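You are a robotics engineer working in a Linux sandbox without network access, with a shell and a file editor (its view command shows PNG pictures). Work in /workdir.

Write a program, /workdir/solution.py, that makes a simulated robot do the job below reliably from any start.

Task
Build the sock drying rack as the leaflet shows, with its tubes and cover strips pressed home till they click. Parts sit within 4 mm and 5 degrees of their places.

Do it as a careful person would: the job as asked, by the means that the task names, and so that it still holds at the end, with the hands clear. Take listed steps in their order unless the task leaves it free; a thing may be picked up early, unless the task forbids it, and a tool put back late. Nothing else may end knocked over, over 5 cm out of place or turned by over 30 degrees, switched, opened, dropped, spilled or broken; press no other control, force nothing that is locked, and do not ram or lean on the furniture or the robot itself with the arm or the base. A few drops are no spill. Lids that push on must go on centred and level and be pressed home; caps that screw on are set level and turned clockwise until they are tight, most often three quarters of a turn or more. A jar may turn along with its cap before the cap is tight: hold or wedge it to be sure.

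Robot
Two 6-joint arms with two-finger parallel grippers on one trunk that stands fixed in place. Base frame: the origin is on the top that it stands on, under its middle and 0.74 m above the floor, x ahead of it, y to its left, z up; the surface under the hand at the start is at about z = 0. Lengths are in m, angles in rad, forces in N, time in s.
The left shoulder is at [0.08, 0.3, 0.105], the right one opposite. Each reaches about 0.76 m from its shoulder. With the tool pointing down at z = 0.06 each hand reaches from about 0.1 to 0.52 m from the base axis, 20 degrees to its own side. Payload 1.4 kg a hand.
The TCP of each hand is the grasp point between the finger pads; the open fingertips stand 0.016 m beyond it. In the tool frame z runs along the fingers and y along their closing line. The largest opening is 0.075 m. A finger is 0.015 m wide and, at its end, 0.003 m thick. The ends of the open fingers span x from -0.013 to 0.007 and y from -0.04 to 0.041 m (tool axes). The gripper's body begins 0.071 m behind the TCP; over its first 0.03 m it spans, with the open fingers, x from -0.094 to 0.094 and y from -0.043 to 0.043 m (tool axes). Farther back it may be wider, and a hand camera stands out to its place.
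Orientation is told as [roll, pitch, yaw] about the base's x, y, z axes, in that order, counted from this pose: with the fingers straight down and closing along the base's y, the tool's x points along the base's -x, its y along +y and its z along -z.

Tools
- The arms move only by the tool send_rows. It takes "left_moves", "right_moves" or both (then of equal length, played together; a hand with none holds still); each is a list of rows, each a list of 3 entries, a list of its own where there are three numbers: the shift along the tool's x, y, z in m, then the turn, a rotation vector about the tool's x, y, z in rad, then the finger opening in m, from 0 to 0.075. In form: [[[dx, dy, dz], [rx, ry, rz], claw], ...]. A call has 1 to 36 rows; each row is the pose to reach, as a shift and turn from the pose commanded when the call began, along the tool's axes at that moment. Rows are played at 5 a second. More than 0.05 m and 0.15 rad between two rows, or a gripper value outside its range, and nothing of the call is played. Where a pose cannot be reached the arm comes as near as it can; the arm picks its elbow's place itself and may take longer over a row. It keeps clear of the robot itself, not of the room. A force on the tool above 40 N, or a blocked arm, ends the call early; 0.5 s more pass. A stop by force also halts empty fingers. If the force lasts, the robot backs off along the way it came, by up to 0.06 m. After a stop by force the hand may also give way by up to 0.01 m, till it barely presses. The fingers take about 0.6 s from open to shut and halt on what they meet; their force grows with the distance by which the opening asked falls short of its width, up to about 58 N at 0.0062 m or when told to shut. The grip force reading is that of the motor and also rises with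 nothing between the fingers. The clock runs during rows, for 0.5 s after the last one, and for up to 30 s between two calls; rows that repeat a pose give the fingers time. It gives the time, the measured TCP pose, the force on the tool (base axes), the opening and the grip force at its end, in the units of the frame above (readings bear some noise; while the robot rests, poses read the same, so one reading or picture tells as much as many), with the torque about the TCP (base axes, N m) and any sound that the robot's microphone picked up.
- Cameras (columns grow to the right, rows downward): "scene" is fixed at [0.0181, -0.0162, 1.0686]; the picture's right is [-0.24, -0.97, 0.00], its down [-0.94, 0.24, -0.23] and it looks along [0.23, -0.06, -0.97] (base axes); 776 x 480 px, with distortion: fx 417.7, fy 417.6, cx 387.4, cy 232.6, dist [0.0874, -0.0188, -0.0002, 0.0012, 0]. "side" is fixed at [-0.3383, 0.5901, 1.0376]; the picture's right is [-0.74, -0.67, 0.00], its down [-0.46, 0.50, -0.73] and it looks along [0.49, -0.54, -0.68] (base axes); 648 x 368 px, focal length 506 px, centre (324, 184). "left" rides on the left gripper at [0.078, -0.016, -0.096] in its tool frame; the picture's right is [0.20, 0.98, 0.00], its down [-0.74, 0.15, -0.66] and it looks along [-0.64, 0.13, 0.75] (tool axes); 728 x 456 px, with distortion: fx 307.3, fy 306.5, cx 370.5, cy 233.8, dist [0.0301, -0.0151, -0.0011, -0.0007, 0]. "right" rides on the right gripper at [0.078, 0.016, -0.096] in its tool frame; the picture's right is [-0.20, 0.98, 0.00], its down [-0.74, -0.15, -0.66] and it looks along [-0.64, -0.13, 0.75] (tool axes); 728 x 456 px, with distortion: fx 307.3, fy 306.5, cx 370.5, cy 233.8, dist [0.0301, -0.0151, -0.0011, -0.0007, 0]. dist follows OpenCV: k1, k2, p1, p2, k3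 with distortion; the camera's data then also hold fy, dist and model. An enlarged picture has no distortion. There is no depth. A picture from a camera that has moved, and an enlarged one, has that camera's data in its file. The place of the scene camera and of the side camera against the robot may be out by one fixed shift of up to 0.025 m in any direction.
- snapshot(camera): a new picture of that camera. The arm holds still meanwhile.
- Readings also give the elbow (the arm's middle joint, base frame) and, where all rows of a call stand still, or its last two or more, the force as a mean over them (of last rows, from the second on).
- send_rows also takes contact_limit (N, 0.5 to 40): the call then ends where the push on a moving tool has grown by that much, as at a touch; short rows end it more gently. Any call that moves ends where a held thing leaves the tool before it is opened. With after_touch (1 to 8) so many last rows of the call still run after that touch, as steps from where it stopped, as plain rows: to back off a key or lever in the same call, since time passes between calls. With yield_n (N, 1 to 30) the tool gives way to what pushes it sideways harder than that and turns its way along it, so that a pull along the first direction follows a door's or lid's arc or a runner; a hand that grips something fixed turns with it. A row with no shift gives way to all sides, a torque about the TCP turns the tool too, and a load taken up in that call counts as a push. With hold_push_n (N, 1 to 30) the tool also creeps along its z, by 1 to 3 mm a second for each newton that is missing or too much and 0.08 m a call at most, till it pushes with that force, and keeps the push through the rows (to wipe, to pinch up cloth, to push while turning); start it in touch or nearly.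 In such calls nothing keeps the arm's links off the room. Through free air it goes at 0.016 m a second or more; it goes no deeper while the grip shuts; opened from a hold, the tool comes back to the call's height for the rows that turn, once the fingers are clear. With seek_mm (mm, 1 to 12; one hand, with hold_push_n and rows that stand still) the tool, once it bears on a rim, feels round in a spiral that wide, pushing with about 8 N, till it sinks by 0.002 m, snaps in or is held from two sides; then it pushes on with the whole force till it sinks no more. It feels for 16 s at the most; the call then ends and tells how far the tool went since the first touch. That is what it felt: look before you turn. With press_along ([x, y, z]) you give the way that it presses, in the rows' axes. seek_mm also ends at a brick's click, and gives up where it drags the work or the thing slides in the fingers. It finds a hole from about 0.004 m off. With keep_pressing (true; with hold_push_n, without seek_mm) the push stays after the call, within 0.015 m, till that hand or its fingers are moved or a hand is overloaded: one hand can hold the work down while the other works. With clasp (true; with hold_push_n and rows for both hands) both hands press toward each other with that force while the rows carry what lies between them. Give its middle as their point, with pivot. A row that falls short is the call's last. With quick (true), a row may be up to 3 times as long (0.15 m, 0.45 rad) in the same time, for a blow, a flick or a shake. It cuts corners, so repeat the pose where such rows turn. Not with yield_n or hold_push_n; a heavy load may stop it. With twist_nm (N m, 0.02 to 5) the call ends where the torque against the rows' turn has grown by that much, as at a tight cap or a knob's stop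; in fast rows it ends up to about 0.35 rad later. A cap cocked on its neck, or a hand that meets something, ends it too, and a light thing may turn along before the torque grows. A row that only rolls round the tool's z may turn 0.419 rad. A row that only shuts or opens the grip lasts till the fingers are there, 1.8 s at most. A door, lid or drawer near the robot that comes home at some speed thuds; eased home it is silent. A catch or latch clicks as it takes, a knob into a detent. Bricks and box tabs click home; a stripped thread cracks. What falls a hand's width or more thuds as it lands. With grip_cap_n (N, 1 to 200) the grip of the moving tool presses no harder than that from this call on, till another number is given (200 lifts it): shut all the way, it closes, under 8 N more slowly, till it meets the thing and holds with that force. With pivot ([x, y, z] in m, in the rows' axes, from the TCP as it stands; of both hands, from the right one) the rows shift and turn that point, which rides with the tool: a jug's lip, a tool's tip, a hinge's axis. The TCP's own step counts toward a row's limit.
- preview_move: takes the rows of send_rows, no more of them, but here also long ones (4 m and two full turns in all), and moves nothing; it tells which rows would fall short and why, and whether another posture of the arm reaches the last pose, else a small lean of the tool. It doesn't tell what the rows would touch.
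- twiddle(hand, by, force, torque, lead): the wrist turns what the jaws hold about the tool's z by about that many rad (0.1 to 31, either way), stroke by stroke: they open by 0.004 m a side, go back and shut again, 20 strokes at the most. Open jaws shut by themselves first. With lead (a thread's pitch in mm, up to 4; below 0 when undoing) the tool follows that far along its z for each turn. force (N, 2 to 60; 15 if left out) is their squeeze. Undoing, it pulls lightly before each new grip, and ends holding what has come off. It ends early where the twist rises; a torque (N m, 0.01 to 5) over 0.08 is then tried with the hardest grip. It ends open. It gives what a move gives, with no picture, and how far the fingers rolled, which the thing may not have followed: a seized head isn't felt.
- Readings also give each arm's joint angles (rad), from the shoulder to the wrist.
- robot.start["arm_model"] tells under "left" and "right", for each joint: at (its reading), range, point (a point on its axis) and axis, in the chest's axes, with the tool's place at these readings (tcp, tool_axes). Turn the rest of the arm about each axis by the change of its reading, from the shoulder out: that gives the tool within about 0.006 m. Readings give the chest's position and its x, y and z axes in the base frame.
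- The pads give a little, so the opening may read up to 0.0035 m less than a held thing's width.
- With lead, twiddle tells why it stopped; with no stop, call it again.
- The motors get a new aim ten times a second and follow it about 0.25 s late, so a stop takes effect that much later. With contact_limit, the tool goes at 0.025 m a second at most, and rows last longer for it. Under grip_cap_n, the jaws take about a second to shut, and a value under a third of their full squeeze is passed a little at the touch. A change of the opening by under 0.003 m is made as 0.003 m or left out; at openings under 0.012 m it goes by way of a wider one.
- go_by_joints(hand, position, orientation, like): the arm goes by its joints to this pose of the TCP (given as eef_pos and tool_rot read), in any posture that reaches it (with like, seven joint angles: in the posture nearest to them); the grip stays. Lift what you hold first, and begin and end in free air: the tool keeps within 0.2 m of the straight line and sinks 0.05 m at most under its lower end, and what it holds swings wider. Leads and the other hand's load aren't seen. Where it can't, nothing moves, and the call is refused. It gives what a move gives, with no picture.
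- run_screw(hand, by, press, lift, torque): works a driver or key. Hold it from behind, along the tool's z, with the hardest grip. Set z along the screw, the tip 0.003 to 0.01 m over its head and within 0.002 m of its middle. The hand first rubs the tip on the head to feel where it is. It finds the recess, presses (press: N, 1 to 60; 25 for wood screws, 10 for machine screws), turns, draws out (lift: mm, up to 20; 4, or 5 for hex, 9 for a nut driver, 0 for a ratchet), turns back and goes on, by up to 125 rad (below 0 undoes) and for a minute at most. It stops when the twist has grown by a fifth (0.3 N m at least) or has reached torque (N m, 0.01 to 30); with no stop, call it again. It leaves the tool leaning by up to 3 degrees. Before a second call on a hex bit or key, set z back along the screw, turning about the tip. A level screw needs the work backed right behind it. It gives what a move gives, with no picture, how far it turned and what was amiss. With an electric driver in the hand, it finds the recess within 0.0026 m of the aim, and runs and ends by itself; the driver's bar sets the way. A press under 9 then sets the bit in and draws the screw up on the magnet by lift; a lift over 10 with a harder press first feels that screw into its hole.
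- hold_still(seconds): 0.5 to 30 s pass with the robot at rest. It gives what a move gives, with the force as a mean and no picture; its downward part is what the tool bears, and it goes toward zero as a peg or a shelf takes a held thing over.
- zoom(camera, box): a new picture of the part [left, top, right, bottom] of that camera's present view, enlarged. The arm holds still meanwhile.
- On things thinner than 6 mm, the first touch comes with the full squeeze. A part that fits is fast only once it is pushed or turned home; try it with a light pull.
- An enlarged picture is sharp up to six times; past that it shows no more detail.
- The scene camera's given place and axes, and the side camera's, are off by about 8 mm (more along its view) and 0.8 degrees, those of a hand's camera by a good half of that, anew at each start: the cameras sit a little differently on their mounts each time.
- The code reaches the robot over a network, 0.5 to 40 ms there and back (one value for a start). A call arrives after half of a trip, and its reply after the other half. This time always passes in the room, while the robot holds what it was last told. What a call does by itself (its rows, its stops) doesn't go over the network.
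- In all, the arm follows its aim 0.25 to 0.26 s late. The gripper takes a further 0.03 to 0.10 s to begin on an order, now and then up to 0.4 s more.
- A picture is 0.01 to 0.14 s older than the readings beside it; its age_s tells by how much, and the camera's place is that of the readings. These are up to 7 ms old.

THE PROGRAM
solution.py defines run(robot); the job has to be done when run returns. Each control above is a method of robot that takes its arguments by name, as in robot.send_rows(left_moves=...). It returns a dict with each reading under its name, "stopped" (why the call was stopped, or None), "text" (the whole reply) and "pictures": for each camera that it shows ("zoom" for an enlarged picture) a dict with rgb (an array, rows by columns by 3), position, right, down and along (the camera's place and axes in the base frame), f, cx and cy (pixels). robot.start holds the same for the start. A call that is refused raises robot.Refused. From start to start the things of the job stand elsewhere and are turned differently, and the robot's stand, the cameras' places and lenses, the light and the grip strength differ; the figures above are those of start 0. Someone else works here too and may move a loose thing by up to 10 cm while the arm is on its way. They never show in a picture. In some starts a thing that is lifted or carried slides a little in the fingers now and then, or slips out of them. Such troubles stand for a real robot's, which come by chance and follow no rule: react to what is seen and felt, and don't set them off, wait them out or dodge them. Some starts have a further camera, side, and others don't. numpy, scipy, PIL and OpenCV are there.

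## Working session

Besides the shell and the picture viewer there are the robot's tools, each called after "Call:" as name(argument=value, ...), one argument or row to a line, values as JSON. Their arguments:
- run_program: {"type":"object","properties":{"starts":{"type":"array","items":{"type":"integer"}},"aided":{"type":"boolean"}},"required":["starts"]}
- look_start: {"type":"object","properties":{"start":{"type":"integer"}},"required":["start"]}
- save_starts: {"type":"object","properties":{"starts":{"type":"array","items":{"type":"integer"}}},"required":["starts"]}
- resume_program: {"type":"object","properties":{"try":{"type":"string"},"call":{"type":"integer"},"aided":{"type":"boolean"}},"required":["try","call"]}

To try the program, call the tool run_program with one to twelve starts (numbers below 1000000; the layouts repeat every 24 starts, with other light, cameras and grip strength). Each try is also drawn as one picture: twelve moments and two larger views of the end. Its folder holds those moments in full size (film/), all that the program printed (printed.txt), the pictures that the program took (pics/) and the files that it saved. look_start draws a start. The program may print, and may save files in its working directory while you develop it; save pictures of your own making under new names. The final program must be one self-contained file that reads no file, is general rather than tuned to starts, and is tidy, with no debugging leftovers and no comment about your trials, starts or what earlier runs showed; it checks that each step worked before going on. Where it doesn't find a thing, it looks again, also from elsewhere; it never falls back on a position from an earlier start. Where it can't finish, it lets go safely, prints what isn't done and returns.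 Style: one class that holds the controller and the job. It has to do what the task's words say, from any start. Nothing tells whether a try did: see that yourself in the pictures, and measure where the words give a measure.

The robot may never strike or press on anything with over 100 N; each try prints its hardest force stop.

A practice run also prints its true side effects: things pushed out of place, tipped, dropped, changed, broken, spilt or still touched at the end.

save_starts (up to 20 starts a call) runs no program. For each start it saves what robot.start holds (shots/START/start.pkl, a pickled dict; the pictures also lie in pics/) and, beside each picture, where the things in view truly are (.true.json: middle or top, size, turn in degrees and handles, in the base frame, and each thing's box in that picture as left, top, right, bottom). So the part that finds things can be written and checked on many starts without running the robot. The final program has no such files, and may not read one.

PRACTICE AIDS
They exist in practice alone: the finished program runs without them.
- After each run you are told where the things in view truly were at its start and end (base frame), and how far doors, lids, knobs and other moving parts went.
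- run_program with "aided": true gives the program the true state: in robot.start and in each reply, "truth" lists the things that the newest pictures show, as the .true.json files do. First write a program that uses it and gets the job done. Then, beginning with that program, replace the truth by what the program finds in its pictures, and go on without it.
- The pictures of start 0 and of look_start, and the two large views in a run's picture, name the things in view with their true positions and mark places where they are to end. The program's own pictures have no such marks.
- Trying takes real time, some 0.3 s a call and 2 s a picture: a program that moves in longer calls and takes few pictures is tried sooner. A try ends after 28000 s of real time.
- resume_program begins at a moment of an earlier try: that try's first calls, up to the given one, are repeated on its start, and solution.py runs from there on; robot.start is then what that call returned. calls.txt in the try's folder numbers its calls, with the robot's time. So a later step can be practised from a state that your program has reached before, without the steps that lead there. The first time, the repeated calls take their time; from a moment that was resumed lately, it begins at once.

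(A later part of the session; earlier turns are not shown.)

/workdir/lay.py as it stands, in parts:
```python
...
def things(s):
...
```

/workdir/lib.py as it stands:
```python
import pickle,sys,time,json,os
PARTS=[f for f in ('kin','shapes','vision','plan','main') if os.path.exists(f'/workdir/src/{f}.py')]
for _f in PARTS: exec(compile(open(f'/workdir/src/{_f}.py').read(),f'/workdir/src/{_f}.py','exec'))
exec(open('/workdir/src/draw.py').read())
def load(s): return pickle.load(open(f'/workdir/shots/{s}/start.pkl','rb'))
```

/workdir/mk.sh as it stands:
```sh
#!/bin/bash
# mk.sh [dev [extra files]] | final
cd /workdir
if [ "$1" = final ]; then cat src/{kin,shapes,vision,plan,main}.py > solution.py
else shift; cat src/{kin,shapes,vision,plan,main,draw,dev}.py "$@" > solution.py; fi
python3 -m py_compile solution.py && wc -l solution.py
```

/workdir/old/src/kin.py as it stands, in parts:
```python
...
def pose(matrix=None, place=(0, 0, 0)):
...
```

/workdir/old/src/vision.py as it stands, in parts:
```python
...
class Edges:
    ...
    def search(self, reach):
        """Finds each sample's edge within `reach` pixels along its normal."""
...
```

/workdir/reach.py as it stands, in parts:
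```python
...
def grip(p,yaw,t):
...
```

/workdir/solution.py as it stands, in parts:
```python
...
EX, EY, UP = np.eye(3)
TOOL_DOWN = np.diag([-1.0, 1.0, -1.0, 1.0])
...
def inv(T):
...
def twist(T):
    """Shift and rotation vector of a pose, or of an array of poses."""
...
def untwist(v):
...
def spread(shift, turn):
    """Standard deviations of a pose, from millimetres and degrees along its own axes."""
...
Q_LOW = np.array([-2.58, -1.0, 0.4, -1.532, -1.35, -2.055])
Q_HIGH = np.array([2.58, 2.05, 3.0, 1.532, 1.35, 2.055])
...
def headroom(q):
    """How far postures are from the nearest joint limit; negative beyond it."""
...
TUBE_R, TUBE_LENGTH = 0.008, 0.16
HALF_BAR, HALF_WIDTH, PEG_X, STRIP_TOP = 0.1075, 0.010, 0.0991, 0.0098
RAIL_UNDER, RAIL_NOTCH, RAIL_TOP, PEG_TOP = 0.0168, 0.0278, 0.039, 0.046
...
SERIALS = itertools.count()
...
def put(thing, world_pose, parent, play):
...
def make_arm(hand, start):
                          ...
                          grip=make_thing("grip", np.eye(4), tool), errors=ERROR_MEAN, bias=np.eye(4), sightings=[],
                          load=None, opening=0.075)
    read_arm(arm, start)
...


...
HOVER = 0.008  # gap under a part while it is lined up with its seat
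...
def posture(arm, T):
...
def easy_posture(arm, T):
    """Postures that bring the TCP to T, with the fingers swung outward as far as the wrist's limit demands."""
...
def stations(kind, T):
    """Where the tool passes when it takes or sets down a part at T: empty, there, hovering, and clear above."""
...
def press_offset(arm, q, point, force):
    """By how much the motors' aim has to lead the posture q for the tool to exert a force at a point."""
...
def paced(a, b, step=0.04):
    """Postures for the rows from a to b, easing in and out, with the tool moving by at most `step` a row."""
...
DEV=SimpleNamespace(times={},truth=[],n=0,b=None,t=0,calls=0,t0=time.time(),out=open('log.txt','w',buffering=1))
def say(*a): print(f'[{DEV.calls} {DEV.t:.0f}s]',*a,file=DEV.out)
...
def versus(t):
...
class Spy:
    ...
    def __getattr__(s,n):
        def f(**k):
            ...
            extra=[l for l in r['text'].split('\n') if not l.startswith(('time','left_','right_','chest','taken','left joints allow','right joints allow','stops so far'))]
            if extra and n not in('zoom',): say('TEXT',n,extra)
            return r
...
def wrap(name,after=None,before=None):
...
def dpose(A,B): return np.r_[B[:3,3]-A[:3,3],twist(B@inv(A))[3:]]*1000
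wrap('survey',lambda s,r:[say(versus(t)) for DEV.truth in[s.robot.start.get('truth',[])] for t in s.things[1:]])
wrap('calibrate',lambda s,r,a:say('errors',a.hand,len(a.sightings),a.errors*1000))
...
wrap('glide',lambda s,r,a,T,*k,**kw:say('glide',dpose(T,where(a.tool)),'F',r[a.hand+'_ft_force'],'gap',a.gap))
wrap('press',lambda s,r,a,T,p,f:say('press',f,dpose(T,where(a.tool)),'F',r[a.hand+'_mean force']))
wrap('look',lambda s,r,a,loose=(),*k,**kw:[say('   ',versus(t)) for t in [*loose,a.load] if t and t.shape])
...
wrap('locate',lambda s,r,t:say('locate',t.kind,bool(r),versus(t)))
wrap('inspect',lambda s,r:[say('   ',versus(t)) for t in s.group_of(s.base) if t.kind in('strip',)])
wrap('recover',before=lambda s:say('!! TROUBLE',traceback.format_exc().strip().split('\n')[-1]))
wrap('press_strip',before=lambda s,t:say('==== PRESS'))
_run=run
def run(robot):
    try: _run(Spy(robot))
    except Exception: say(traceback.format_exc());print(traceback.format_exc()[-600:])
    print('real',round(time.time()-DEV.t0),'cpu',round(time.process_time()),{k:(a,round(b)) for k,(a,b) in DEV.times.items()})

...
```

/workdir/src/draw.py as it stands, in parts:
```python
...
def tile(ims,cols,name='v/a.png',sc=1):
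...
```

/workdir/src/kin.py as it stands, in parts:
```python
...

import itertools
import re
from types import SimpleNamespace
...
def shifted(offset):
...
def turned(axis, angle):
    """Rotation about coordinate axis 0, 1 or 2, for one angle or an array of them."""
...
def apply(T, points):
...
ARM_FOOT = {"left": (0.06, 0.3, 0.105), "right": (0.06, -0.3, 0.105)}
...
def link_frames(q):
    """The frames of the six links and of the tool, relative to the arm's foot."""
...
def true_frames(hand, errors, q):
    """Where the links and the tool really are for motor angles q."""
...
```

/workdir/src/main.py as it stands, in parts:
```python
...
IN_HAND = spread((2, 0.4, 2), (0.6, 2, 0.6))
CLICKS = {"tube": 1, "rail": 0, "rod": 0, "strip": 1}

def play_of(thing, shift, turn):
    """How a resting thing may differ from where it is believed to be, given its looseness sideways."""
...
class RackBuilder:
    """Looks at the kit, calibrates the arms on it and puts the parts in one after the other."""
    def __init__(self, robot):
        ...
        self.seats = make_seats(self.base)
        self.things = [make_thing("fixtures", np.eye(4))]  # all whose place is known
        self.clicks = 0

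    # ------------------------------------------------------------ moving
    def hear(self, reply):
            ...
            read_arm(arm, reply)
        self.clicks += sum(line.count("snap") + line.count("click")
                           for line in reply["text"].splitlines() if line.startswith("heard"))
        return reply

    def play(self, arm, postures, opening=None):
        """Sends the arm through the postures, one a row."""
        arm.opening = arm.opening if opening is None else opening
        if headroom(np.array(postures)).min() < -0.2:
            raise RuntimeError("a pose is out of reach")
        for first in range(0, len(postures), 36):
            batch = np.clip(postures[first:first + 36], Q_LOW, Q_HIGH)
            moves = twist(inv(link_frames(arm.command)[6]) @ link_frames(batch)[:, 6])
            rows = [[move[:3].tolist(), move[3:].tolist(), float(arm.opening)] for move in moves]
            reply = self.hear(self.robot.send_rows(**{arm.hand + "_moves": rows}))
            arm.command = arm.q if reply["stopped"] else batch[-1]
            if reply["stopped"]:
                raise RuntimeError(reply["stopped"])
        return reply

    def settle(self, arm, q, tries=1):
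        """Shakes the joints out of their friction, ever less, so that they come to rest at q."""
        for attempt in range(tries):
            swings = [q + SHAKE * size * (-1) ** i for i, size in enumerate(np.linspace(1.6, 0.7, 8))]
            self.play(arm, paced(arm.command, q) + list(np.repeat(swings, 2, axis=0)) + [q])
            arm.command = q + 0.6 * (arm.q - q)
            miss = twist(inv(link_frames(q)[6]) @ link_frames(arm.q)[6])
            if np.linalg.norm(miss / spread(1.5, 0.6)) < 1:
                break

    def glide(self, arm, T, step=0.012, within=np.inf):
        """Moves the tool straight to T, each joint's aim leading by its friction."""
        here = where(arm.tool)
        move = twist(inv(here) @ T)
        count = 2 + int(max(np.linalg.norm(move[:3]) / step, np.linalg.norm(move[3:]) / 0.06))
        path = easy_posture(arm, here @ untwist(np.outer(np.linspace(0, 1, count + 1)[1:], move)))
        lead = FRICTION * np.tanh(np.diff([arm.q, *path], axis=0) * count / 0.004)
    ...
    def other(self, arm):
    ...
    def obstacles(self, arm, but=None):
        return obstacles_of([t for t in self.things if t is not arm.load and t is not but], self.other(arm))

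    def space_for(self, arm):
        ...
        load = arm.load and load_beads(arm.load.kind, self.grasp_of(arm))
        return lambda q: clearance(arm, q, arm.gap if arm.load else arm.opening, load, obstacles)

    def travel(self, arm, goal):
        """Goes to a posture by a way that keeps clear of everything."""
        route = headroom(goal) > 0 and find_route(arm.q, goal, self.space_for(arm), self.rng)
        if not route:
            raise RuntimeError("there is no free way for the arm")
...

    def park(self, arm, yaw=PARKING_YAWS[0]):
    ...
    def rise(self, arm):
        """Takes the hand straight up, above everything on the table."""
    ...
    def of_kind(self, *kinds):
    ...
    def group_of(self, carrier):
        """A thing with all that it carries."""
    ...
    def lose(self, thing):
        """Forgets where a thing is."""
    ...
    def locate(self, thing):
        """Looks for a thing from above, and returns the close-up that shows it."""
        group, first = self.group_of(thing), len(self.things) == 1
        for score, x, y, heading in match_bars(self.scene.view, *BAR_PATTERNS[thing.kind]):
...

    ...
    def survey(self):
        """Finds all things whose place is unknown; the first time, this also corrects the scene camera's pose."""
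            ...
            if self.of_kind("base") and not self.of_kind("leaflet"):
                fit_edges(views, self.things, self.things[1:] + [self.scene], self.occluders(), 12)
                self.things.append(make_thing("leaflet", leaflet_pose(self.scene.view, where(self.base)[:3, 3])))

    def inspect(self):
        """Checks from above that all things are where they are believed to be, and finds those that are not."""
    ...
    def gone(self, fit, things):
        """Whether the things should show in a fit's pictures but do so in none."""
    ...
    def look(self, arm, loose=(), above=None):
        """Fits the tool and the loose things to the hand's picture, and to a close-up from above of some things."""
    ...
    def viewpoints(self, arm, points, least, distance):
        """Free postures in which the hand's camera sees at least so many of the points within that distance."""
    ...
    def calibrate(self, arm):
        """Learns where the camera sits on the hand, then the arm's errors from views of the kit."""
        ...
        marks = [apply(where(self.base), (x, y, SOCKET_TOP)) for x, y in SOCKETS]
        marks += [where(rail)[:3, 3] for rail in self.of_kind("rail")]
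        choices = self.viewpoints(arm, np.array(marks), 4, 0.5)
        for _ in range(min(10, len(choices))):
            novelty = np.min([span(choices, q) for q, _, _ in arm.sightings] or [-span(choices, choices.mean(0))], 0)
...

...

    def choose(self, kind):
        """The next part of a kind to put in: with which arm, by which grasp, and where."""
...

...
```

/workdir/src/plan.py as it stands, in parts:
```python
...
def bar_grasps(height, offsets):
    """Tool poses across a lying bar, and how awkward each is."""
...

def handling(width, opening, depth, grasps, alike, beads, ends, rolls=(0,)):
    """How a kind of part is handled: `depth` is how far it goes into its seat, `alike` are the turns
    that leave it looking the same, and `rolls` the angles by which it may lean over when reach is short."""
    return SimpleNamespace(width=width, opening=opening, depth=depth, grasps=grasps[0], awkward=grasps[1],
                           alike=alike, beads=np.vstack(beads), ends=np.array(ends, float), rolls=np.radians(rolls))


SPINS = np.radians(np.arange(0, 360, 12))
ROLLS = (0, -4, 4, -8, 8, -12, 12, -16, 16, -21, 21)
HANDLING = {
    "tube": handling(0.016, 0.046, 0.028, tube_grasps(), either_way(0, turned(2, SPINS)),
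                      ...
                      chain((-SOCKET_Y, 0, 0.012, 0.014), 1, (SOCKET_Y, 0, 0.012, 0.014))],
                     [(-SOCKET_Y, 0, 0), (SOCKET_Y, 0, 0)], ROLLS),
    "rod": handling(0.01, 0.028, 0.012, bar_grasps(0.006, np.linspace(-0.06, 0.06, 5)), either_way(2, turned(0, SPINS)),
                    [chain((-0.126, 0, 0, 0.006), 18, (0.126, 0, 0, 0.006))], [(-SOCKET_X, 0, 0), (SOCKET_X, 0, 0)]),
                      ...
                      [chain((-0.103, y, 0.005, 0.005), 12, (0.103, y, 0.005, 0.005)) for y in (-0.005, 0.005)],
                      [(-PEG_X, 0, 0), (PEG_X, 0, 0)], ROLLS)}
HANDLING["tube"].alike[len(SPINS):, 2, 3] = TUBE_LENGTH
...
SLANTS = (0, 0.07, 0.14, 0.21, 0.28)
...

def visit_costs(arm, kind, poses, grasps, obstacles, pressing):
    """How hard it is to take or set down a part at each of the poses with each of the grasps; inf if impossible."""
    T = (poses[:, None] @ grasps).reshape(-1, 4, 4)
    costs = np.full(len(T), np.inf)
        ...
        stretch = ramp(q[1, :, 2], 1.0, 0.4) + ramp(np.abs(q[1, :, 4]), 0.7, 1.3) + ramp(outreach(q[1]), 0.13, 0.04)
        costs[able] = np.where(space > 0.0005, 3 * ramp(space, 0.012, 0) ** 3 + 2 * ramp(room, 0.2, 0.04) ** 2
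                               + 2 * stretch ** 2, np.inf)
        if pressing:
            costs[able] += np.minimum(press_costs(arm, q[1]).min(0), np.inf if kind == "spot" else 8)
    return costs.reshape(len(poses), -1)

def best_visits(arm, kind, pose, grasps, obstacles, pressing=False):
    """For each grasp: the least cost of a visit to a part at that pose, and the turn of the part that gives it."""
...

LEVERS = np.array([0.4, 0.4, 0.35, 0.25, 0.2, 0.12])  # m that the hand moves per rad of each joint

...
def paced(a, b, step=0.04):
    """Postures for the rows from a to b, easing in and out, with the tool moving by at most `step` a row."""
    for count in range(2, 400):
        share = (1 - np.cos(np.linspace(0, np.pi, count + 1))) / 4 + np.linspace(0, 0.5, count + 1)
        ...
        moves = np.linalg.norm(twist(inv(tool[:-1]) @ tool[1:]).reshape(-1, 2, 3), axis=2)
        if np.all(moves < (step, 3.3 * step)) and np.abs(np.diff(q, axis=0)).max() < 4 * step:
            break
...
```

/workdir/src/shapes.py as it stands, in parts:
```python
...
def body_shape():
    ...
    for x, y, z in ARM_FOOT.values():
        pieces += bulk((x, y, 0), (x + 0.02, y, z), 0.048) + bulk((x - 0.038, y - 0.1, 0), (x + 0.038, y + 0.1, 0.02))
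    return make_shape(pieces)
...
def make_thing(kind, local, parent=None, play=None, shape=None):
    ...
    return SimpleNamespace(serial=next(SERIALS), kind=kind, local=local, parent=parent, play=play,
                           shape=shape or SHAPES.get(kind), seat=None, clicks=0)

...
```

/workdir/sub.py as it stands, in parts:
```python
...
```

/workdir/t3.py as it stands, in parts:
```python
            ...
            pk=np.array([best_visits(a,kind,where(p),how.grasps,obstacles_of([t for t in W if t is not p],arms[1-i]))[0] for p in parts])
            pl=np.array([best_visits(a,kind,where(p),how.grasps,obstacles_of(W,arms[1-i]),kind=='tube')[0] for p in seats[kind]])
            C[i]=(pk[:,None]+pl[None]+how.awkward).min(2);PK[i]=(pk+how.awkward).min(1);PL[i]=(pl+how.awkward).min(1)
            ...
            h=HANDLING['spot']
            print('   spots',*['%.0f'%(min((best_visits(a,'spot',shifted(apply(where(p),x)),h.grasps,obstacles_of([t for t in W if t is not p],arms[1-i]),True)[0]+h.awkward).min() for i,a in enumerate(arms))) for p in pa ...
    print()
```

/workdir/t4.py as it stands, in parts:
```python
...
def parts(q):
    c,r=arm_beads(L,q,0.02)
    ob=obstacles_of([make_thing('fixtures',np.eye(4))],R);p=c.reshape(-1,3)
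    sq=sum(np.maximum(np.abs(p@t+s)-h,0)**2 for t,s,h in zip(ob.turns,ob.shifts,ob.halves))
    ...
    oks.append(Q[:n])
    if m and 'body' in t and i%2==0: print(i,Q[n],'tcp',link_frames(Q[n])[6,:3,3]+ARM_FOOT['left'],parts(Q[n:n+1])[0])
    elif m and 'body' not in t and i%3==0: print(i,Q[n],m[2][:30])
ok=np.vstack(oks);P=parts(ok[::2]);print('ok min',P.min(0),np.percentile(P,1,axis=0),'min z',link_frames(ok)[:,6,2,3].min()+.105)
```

```bash
cd /workdir && python3 - <<'E'
from sub import sub
sub('shapes','bulk((x, y, 0), (x + 0.02, y, z), 0.048)','bulk((x, y, 0), (x + 0.005, y, z), 0.05)')
sub('plan','bar_grasps(0.006, np.linspace(-0.06, 0.06, 5))','bar_grasps(0.006, np.linspace(-0.06, 0.06, 7))')
s=open('t4.py').read().replace("make_thing('fixtures',np.eye(4))","BODY").replace("[:,:4]","[:,:6]")
s=s.replace("    if m and 'body' in t and i%2==0: print(i,Q[n],'tcp',link_frames(Q[n])[6,:3,3]+ARM_FOOT['left'],parts(Q[n:n+1])[0])\n    elif m and 'body' not in t and i%3==0: print(i,Q[n],m[2][:30])","    if m and 'body' in t and link_frames(Q[n])[6,2,3]>-.12: print(i,'tcp',link_frames(Q[n])[6,:3,3]+ARM_FOOT['left'],(parts(Q[n-1:n+1]).min(1)*1000).round(),parts(Q[n:n+1]).argmin())")
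open('t4.py','w').write(s)
E
python3 t4.py; python3 t6.py | tail -3;  python3 t3.py 6 10 5 11| sed 's/pick.*\]\]//'; python3 t5.py | head -5
```

```text
270 tcp [-0.14  0.    0.51] [-67. -63.] 0
271 tcp [0.07 0.43 0.03] [18. 10.] 3
335 tcp [0.13 0.34 0.06] [13. 11.] 6
336 tcp [0.12 0.12 0.02] [33. 23.] 3
354 tcp [ 0.08  0.4  -0.01] [-0. -3.] 3
359 tcp [0.03 0.17 0.08] [34. 27.] 0
364 tcp [0.22 0.12 0.04] [-14. -24.] 3
374 tcp [ 0.01  0.21 -0.  ] [-10. -16.] 3
383 tcp [0.21 0.35 0.09] [ -3. -10.] 2
393 tcp [ 0.21 -0.2  -0.01] [-17. -21.] 5
399 tcp [0.08 0.2  0.  ] [ -5. -14.] 2
413 tcp [ 0.16 -0.19 -0.01] [38. 16.] 5
417 tcp [0.   0.19 0.  ] [-16. -16.] 3
418 tcp [ 0.18 -0.06 -0.01] [ -0. -21.] 1
421 tcp [0.15 0.3  0.04] [ 3. -4.] 2
430 tcp [ 0.14  0.34 -0.01] [10. -1.] 3
431 tcp [0.13 0.37 0.03] [27. 19.] 3
444 tcp [ 0.05  0.19 -0.  ] [-6. -9.] 3
445 tcp [0.13 0.34 0.07] [13. 11.] 6
449 tcp [0.12 0.23 0.03] [16.  1.] 3
458 tcp [ 0.01  0.44 -0.01] [-16. -16.] 3
466 tcp [-0.09 -0.04  0.44] [-53. -53.] 0
473 tcp [0.1  0.34 0.02] [-10. -16.] 2
480 tcp [ 0.14  0.4  -0.01] [23. 13.] 2
483 tcp [0.11 0.27 0.  ] [ 0. -7.] 2
489 tcp [ 0.08 -0.18 -0.01] [24.  9.] 5
493 tcp [0.18 0.23 0.1 ] [16.  9.] 2
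494 tcp [-0.14 -0.15  0.21] [-66. -41.] 0
496 tcp [0.1  0.21 0.08] [24. 27.] 6
498 tcp [0.18 0.25 0.09] [ -2. -11.] 2
499 tcp [ 0.15  0.19 -0.01] [26. 15.] 3
ok min [-0.08 -0.02 -0.06 -0.03  0.01 -0.02  0.02] [0.05 0.09 0.03 0.02 0.21 0.19 0.06] min z -0.33017756180414115
6 strip [ 0.14 -0.27]
   left ['y0 r0 c0.8 x-0.06', 'y10 r0 c0.8 x-0.06', 'y20 r0 c0.8 x-0.06', 'y30 r0 c0.8 x-0.04', 'y40 r0 c0.8 x-0.04']
   right ['y0 r0 c0.7 x0.06', 'y10 r0 c0.7 x0.08', 'y20 r0 c0.7 x0.08', 'y30 r0 c0.7 x0.08', 'y40 r0 c0.7 x0.08']
6  tube  R0 R0 R0 R0   spots 0 1 0 0  rail  R0 R1  rod   L1 L1 L1 L1 L1 L1  strip R1 L3   spots 1 1 1 1 1 1
10  tube  R2 R0 R1 R3   spots 2 0 0 0  rail  R0 R0  rod   R0 R0 R0 R1 R2 Linf   strip R2 R2   spots 3 1 1 1 1 1
5  tube  R2 R0 R0 R0   spots 0 0 4 0  rail  R1 R0  rod   R1 R1 R1 R1 R1 R1  strip R2 R2   spots 1 1 1 inf 1 1
11  tube  R6 R0 R0 R0   spots 0 0 0 5  rail  R15 R1  rod   L1 R0 L0 L0 L0 L0  strip R3 R5   spots 1 1 1 1 3 inf
10 rod [ 0.16 -0.34  0.18]
 0.7 [0.06 0.   0.01] 23.0 lean y 24.0 [-1.25 -0.83  2.12  1.32 -0.23  0.48] 0.082
 1.0 [0.06 0.   0.01] 30.0 lean y 12.0 [-0.73 -0.8   2.08  1.35  0.26  0.84] 0.084
 1.4 [0.06 0.   0.01] 38.0 lean y 12.0 [-0.5  -0.85  2.12  1.37  0.48  1.04] 0.073
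 1.4 [0.06 0.   0.01] 15.0 lean y 24.0 [-1.33 -0.71  2.07  1.4  -0.32  0.38] 0.103
```

```bash
cd /workdir && python3 - <<'E'
from sub import sub
sub('kin','import itertools\n','import contextlib\nimport itertools\n')
sub('shapes','seat=None, clicks=0)','seat=None, clicks=0, failures=0)')
sub('plan','bar_grasps(0.006, np.linspace(-0.06, 0.06, 7))','bar_grasps(0.006, (-0.085, -0.06, -0.03, 0, 0.03, 0.06, 0.085))',
'''def handling(width, opening, depth, grasps, alike, beads, ends, rolls=(0,)):
    """How a kind of part is handled: `depth` is how far it goes into its seat, `alike` are the turns
    that leave it looking the same, and `rolls` the angles by which it may lean over when reach is short."""''',
'''def handling(width, opening, depth, grasps, alike, beads, ends, leeway=(0,)):
    """How a kind of part is handled: `depth` is how far it goes into its seat, `alike` are the turns
    that leave it looking the same, and `leeway` the steps by which the hand may be askew where reach is short."""''',
'rolls=np.radians(rolls))','leeway=np.array(leeway))',
'ROLLS = (0, -4, 4, -8, 8, -12, 12, -16, 16, -21, 21)','LEEWAY = range(-4, 5)',
'(SOCKET_Y, 0, 0)], ROLLS)','(SOCKET_Y, 0, 0)], LEEWAY)','(PEG_X, 0, 0)], ROLLS)','(PEG_X, 0, 0)], LEEWAY)',
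'for count in range(2, 400):','for count in range(1, 400):','3.3 * step','3.1 * step',
'''        if pressing:
''','''        if seating and kind in ("tube", "spot"):
''','obstacles, pressing):','obstacles, seating):',
'''    """How hard it is to take or set down a part at each of the poses with each of the grasps; inf if impossible."""
    T = (poses[:, None] @ grasps).reshape(-1, 4, 4)''','''    """How hard it is to take or seat a part at poses, given in rows with one for each grasp; inf if impossible."""
    T = (poses @ grasps).reshape(-1, 4, 4)''',
'''        costs[able] = np.where(space''','''        stretch += ramp(clearance(arm, q[1], how.opening, None, obstacles_of([BODY])), 0.04, 0.015) * 1.5
        costs[able] = np.where(space''')
s=open('src/plan.py').read()
a=s.index('def best_visits');b=s.index('LEVERS =')
s=s[:a]+'''def best_visits(arm, kind, pose, grasps, obstacles, seating=False):
    """For each grasp: the least cost of a visit to a part at that pose, and the turn of the part that gives it.
    Where reach is short, a bar is seated leaning over, or taken askew so that the fingers swing it round."""
    how = HANDLING[kind]
    if seating:
        askew = turned(0, np.outer(0.07 * how.leeway, np.ones(len(grasps))))
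    else:
        askew = shifted(grasps[:, :3, 3]) @ turned(2, 0.17 * how.leeway)[:, None] @ shifted(-grasps[:, :3, 3])
    turns = (how.alike[:, None, None] @ askew).reshape(-1, *grasps.shape)
    steps = np.tile(np.abs(how.leeway), len(how.alike))[:, None]
    costs = visit_costs(arm, kind, pose @ turns, grasps, obstacles, seating) + 2 * (steps > 0) + 0.6 * steps ** 2
    return costs.min(0), turns[costs.argmin(0), np.arange(len(grasps))]


'''+s[b:]
open('src/plan.py','w').write(s)
s=open('t3.py').read().replace("kind=='tube')[0]","True)[0]").replace("print()","print(' t',round(time.time()-t0))");open('t3.py','w').write(s)
E
(python3 t3.py 1 10 11 > /tmp/a.txt & python3 t3.py 13 14 19 > /tmp/b.txt; wait; cat /tmp/a.txt /tmp/b.txt | tr -s ' '| sed 's/pick.*\]\]//')
cat > t7.py <<'E'
from t3 import *
for s in range(24):
    W,base=world(s);d=load(s);b=RackBuilder(SimpleNamespace(start=d));b.things=W;b.base=base
    for a,k in zip(b.arms,(1,-1)):
        a.q=np.array([k*2.2,-.3,1.2,1.3,0,0]);a.tool.local=true_frames(a.hand,a.errors,a.q)[6]
    marks = [apply(where(base), (x, y, SOCKET_TOP)) for x, y in SOCKETS]+[apply(where(r),(x,0,0.02)) for r in b.of_kind('rail','strip') for x in(-.07,.07)]
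    print(s,[[len(b.viewpoints(a,np.array(marks),*k)) for k in((5,.5),(3,.55),(3,.7))] for a in b.arms],end=' ')
E
python3 t7.py
```

```text
1 tube L0 L0 L0 R0 spots 0 1 1 0 rail L6 L1 rod L1 L0 L1 L1 L1 L1 strip R3 L8 spots 1 1 1 1 1 1 t 5
10 tube R2 R0 R1 R3 spots 2 0 0 0 rail R0 R0 rod R0 R0 R0 R1 R4 R1 strip R2 R2 spots 3 1 1 1 1 1 t 4
11 tube R9 R0 R0 R0 spots 0 0 0 5 rail R11 R1 rod L0 R0 L0 L0 L1 L1 strip R3 R6 spots 1 1 1 1 3 inf t 5
13 tube L0 L0 R0 R2 spots 0 3 0 0 rail L3 L2 rod L0 L1 L1 L1 L1 L1 strip L7 R12 spots 1 3 7 1 1 1 t 5
14 tube R3 R1 R0 R0 spots 0 0 3 1 rail R8 R7 rod R1 L0 L0 L1 L1 R1 strip R12 R10 spots 1 1 1 3 8 4 t 4
19 tube R1 R0 R0 R0 spots 0 0 0 1 rail R6 R2 rod L1 L1 L0 L0 L1 L1 strip R8 R5 spots 1 1 1 1 3 5 t 5
0 [[12, 105, 168], [157, 261, 270]] 1 [[144, 220, 224], [146, 210, 225]] 2 [[36, 186, 201], [61, 234, 254]] 3 [[7, 83, 182], [181, 261, 282]] 4 [[94, 220, 226], [120, 248, 258]] 5 [[16, 198, 205], [74, 269, 282]] 6 [[12, 146, 189], [95, 258, 246]] 7 [[33, 205, 208], [83, 251, 267]] 8 [[125, 218, 228], [148, 236, 251]] 9 [[58, 180, 195], [104, 223, 235]] 10 [[1, 17, 78], [162, 293, 292]] 11 [[0, 49, 136], [74, 312, 304]] 12 [[0, 19, 91], [151, 281, 295]] 13 [[46, 211, 219], [32, 196, 223]] 14 [[1, 23, 91], [137, 312, 319]] 15 [[0, 21, 103], [118, 313, 314]] 16 [[107, 197, 193], [124, 215, 238]] 17 [[40, 203, 204], [95, 245, 267]] 18 [[0, 79, 191], [52, 322, 315]] 19 [[6, 80, 171], [121, 269, 280]] 20 [[44, 162, 185], [80, 215, 231]] 21 [[86, 225, 222], [66, 206, 220]] 22 [[80, 221, 222], [75, 228, 250]] 23 [[43, 193, 200], [42, 204, 221]] 
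```

```bash
cd /workdir && python3 - <<'E'
from sub import sub
s=open('src/main.py').read()
a=s.index('    def play(self');b=s.index('    def settle(')
s=s[:a]+'''    def play(self, arm, postures, opening=None):
        """Sends the arm through the postures, one a row where the steps are short enough."""
        arm.opening = arm.opening if opening is None else opening
        if headroom(np.array(postures)).min() < -0.2:
            raise RuntimeError("a pose is out of reach")
        postures = [arm.command, *np.clip(postures, Q_LOW, Q_HIGH)]
        path = np.array(sum(map(paced, postures, postures[1:]), []))
        while len(path):
            moves = twist(inv(link_frames(arm.command)[6]) @ link_frames(path[:36])[:, 6])
            moves = moves[np.maximum.accumulate(np.linalg.norm(moves[:, 3:], axis=1)) < WIDEST_TURN]
            rows = [[move[:3].tolist(), move[3:].tolist(), float(arm.opening)] for move in moves]
            reply = self.hear(self.robot.send_rows(**{arm.hand + "_moves": rows}))
            short = re.search(r"out of reach.*?row (\\d+).*", reply["text"])
            if reply["stopped"] or short:
                arm.command = arm.q if reply["stopped"] else path[max(int(short[1]) - 2, 0)]
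                arm.in_step = False
                raise RuntimeError(reply["stopped"] or short[0])
            arm.command, path = path[len(rows) - 1], path[len(rows):]
        return reply

    def get_in_step(self, arm):
        """Rows count from the commanded pose, which is uncertain after a stop; this sets it anew."""
        if not arm.in_step:
            T = shifted(ARM_FOOT[arm.hand]) @ link_frames(arm.q)[6]
            turn = Rotation.from_matrix((T @ TOOL_DOWN)[:3, :3]).as_euler("xyz")
            with contextlib.suppress(self.robot.Refused):
                reply = self.robot.go_by_joints(hand=arm.hand, position=T[:3, 3].tolist(), orientation=turn.tolist())
                arm.command, arm.in_step = arm.q, True
                self.hear(reply)

'''+s[b:]
a=s.index('    def choose(self');
s=s[:a]+'''    def visits(self, arm, part, pose, grasps, seating=False):
        """Costs and turns of the best visits by each grasp; after a failure, chance has a say in the choice."""
        costs, turns = best_visits(arm, part.kind, pose, grasps, self.obstacles(arm, part), seating)
        return costs + self.rng.uniform(0, 2 * part.failures, len(costs)), turns

    def free_seats(self, kind):
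        return [seat for seat in self.seats[kind] if not any(part.seat is seat for part in self.kit)]

    def choose(self, kind):
        """The next part of a kind to put in: with which arm, by which grasp, and where."""
        how, seats = HANDLING[kind], self.free_seats(kind)
        parts = [part for part in self.of_kind(kind) if not part.seat]
        if not parts:
            raise RuntimeError(f"a {kind} is nowhere to be seen")
        costs = []
        for arm in self.arms:
            take = [self.visits(arm, part, where(part), how.grasps)[0] for part in parts]
            give = [self.visits(arm, parts[0], where(seat), how.grasps, True)[0] for seat in seats]
            costs.append(np.array(take)[:, None] + give + how.awkward)
        costs = np.minimum(np.moveaxis(costs, 0, 2), 1e3)
        i, j = min(zip(*linear_sum_assignment(costs.min((2, 3)))), key=lambda pair: costs[pair].min())
        side, grasp = np.unravel_index(costs[i, j].argmin(), costs.shape[2:])
        return self.arms[side], parts[i], how.grasps[grasp], seats[j]

    def best_turn(self, arm, part, pose, grasp, seating=False):
        cost, turn = self.visits(arm, part, pose, grasp[None], seating)
        if np.isinf(cost[0]):
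            raise RuntimeError("the place is out of reach")
        return turn[0]

    def grasp_of(self, arm):
        return inv(where(arm.load)) @ where(arm.tool)

    def grips(self, arm, part):
        return -0.004 < arm.gap - HANDLING[part.kind].width < 0.003

    def pick(self, arm, part, grasp):
        turn = self.best_turn(arm, part, where(part), grasp)
        arm.opening = HANDLING[part.kind].opening
        ready = easy_posture(arm, stations(part.kind, where(part) @ turn @ grasp)[0])
        self.travel(arm, ready)
        self.settle(arm, ready)
        part.play = play_of(part, 2, 1)
        if self.gone(self.look(arm, [part], [part]), [part]):
            raise RuntimeError(f"the {part.kind} is no longer where it was")
        self.glide(arm, where(part) @ turn @ grasp, within=0.002)
        miss = twist(inv(where(part) @ turn @ grasp) @ where(arm.tool))
        self.play(arm, [arm.q] * 3, 0)
        if not self.grips(arm, part):
            raise RuntimeError(f"the fingers missed the {part.kind}")
        arm.grip.local = np.eye(4)
        put(part, where(arm.tool) @ inv(grasp @ untwist(miss * (1, 0, 1, 0, 1, 0))), arm.grip, None)
        arm.load = part
        self.glide(arm, stations(part.kind, where(arm.tool))[3])

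    def misplacement(self, part, pose):
        """How far the part's mating ends are from where they would be in a pose."""
        ends = HANDLING[part.kind].ends
        return apply(where(part), ends) - apply(pose, ends)

    def line_up(self, arm, part, seat, turn):
        """Brings the held part to hover exactly over its seat."""
        rack = self.group_of(self.base)
        if self.gone(self.look(arm, [], rack + [part]), rack):
            raise RuntimeError("the rack is no longer where it was")
        for attempt in range(6):
            hover = shifted((HANDLING[part.kind].depth + HOVER) * UP) @ where(seat) @ turn
            self.settle(arm, posture(arm, hover @ self.grasp_of(arm)))
            self.look(arm, [], rack + [part])
            off = np.linalg.norm(self.misplacement(part, where(seat) @ turn)[:, :2], axis=1).max()
            if off < (0.0008 if part.kind == "strip" else 0.0013) + 0.0001 * attempt:
                break

    def press(self, arm, T, point, force):
        q = posture(arm, T)
        slant = SLANTS[press_costs(arm, q[None]).argmin()]
        aim = np.clip(q + press_offset(arm, q, point, force, slant), Q_LOW, Q_HIGH)
        return self.play(arm, paced(arm.command, aim, 0.008) + [aim] * 2)

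    def press_home(self, arm, part, T, point):
        """Presses ever harder till the part clicks, then eases off."""
        for force in PRESSES:
            if not part.clicks and (arm.load is None or self.grips(arm, part)):
                with contextlib.suppress(RuntimeError):
                    self.press(arm, T, point, force)
        self.play(arm, paced(arm.command, posture(arm, T), 0.015))

    def release(self, arm):
        """Lets go of the held part where it is and takes the hand away."""
        part = arm.load
        self.play(arm, paced(arm.command, arm.q, 0.015))
        self.play(arm, [arm.q] * 2, HANDLING[part.kind].opening)
        if part.parent is arm.grip:
            put(part, where(part), None, None)
        arm.load = None
        self.glide(arm, stations(part.kind, where(arm.tool))[0])

    def place(self, arm, part, seat):
        how = HANDLING[part.kind]
        turn = self.best_turn(arm, part, where(seat), self.grasp_of(arm), True)
        self.travel(arm, easy_posture(arm, stations(part.kind, where(seat) @ turn @ self.grasp_of(arm))[3]))
        for _ in range(3):
            self.line_up(arm, part, seat, turn)
            T = where(seat) @ turn @ self.grasp_of(arm)
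            self.glide(arm, T, 0.006)
            self.press(arm, T, T[:3, 3], 6)
            if part.clicks or self.misplacement(part, where(seat) @ turn)[:, 2].mean() < 0.6 * how.depth:
                break
            self.glide(arm, stations(part.kind, T)[3])
        else:
            raise RuntimeError(f"the {part.kind} does not go in")
        part.seat = seat
        put(part, where(seat) @ min(how.alike, key=lambda alike: np.abs(alike - turn).sum()), self.base, spread(1.5, 1))
        if part.kind == "tube":
            self.press_home(arm, part, T, where(seat)[:3, 3])
        self.release(arm)
        self.look(arm, [] if part.clicks else [part], self.group_of(self.base))
        if part.kind == "rail":
            cover = self.seats["strip"][self.seats["rail"].index(seat)]
            put(cover, where(part) @ shifted(RAIL_TOP * UP), part, None)

    def press_with_fingertips(self, part):
        """Presses on a seated part, at one spot after the other, till it clicks."""
        how = HANDLING["spot"]
        for point in apply(where(part.seat), PRESS_SPOTS[part.kind]):
            visits = [best_visits(arm, "spot", shifted(point), how.grasps, self.obstacles(arm, part), True)
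                      for arm in self.arms]
            costs = np.array([cost + how.awkward for cost, _ in visits])
            if part.clicks or np.isinf(costs.min()):
                continue
            side, grasp = np.unravel_index(costs.argmin(), costs.shape)
            arm, T = self.arms[side], shifted(point) @ visits[side][1][grasp] @ how.grasps[grasp]
            self.park(self.other(arm))
            arm.opening = 0
            self.travel(arm, easy_posture(arm, stations("spot", T)[3]))
            if self.gone(self.look(arm), self.group_of(self.base)):
                raise RuntimeError("the rack is no longer where it was")
            self.settle(arm, posture(arm, stations("spot", T)[2]), 3)
            self.glide(arm, T, 0.006)
            self.press_home(arm, part, T, point)
            self.glide(arm, stations("spot", T)[3])
        if not part.clicks:
            raise RuntimeError(f"the {part.kind} does not click")

    # ------------------------------------------------------------ the whole job

    def recover(self):
        """After a mishap: takes the hands out of the work."""
        for arm in self.arms:
            part = arm.load
            if part and (part.seat or part.clicks):
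                self.release(arm)
            elif part and not self.grips(arm, part):
                arm.load = None
                self.lose(part)
            if where(arm.tool)[2, 3] < 0.25:
                self.play(arm, [arm.q] * 2, None if arm.load else arm.gap + 0.02)
                self.rise(arm)

    def unfinished(self):
        """The parts that are not home yet, in the leaflet's order."""
        return [part for kind in self.seats for part in self.kit
                if part.kind == kind and not (part.seat and (part.clicks or kind not in PRESS_SPOTS))]

    def advance(self):
        """Takes the next step."""
        kind = self.unfinished()[0].kind
        waiting = [part for part in self.unfinished() if part.kind == kind and part.seat]
        if waiting:
            self.part = waiting[0]
            self.press_with_fingertips(self.part)
        else:
            arm, self.part, grasp, seat = self.choose(kind)
            self.pick(arm, self.part, grasp)
            self.place(arm, self.part, seat)

    def assemble(self):
        mishaps = 0
        while mishaps < 4:
            try:
                self.inspect()
                if not self.unfinished():
                    break
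                self.advance()
            except (RuntimeError, self.robot.Refused) as trouble:
                print(trouble)
                mishaps += 1
                self.part.failures += 1
                self.recover()
                if any(arm.load for arm in self.arms):
                    return

    def build(self):
        for arm in self.arms:
            self.rise(arm)
        self.survey()
        for arm in self.arms:
            self.calibrate(arm)
        self.assemble()


def run(robot):
    RackBuilder(robot).build()
'''
open('src/main.py','w').write(s)
sub('main','CLICKS = {"tube": 1, "rail": 0, "rod": 0, "strip": 1}','''PRESS_SPOTS = {"tube": [(0, 0, TUBE_LENGTH)], "strip": [(x, 0, STRIP_TOP) for x in (0, -0.08, 0.08, 0)]}
WIDEST_TURN = 2.0  # rad within one call, whose rotation vectors must stay well under half a turn''',
'''        self.things = [make_thing("fixtures", np.eye(4))]  # all whose place is known
        self.clicks = 0
''','''        self.things = []  # all whose place is known
        self.part = self.base  # the one being worked on
''','''        self.clicks += sum(line.count("snap") + line.count("click")
                           for line in reply["text"].splitlines() if line.startswith("heard"))''','''        self.part.clicks += len(re.findall(r"heard.*(snap|click)", reply["text"]))''',
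'obstacles_of([t for t in self.things if t is not arm.load and t is not but], self.other(arm))','obstacles_of([BODY, ROOM] + [t for t in self.things if t not in (arm.load, but)], self.other(arm))',
'len(self.things) == 1','not self.things','self.things[1:] + [self.scene]','self.things + [self.scene]',
'''        marks += [where(rail)[:3, 3] for rail in self.of_kind("rail")]
        choices = self.viewpoints(arm, np.array(marks), 4, 0.5)
''','''        marks += [apply(where(bar), (x, 0, 0.02)) for bar in self.of_kind("rail", "strip") for x in (-0.07, 0.07)]
        for least, distance in ((5, 0.5), (4, 0.55), (3, 0.6), (3, 0.7)):
            choices = self.viewpoints(arm, np.array(marks), least, distance)
            if len(choices) > 25:
                break
''',
'''        """Goes to a posture by a way that keeps clear of everything."""
''','''        """Goes to a posture by a way that keeps clear of everything."""
        self.get_in_step(arm)
''',
'return lambda q: clearance(arm, q, arm.gap if arm.load else arm.opening, load, obstacles)','''gap = arm.gap if arm.load else arm.opening
        return lambda q: np.minimum(clearance(arm, q, gap, load, obstacles), (outreach(q) - 0.02) / 2)''')
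sub('shapes','load=None, opening=0.075)','load=None, opening=0.075, in_step=True)')
sub('dev',"for t in s.things[1:]])","for t in s.things] if not s.arms[0].sightings else 0)","r[a.hand+'_mean force']","r.get(a.hand+'_mean force')",
"wrap('press_strip',","wrap('press_with_fingertips',",
"wrap('inspect',lambda s,r:[say('   ',versus(t)) for t in s.group_of(s.base) if t.kind in('strip',)])",
'''def keep(s,r):
    for t in s.of_kind(s.part.kind): t.seat and say('   ',versus(t))
    cams=[s.scene]+[a.camera for a in s.arms];rgb=[c.view.rgb for c in cams]
    for c in cams: c.view.rgb=None
    os.makedirs('st',exist_ok=True);pickle.dump({k:v for k,v in vars(s).items() if k!='robot'},open(f'st/{DEV.calls}.pkl','wb'))
    for c,x in zip(cams,rgb): c.view.rgb=x
wrap('inspect',keep)''',
"            if extra and n not in('zoom',)","            if r.get('stopped'): say('STOPPED',r['stopped'])\n            if extra and n not in('zoom',)",
"    try: _run(Spy(robot))\n","""    try:
        if RESUME:
            b=RackBuilder.__new__(RackBuilder);vars(b).update(pickle.loads(RESUME));b.robot=Spy(robot);b.assemble()
        else: _run(Spy(robot))
""","_run=run\n","_run=run;RESUME=None\n")
E
cat > resume.sh <<'E'
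#!/bin/bash
# resume.sh RUN START CALL [extra] : builds a dev solution that goes on from the saved state
cd /workdir; python3 -c "
import zlib,base64
print('import zlib,base64\nRESUME=zlib.decompress(base64.b64decode(%r))'%base64.b64encode(zlib.compress(open('runs/%03d_start$2/st/$3.pkl'%$1,'rb').read())));print('DEV.calls=$3;SERIALS=itertools.count(1000)')" > exp/state.py; ./mk.sh dev exp/state.py $4
E
chmod +x resume.sh; ./mk.sh dev; python3 -m pyflakes solution.py 2>&1 | head
```

```text
1570 solution.py
python3.13: No module named pyflakes
```

```bash
cd /workdir
python3 - <<'E'
import ast,builtins,sys
src=open('/workdir/solution.py').read();t=ast.parse(src)
names={n.id for n in ast.walk(t) if isinstance(n,ast.Name) and isinstance(n.ctx,ast.Load)}
defs={n.id for n in ast.walk(t) if isinstance(n,ast.Name) and not isinstance(n.ctx,ast.Load)}|{n.name for n in ast.walk(t) if isinstance(n,(ast.FunctionDef,ast.ClassDef,ast.ExceptHandler))}|{a.arg for a in ast.walk(t) if isinstance(a,ast.arg)}|{(a.asname or a.name) for a in ast.walk(t) if isinstance(a,ast.alias)}
print('undefined',names-defs-set(dir(builtins)))
E
```

```text
undefined set()
```

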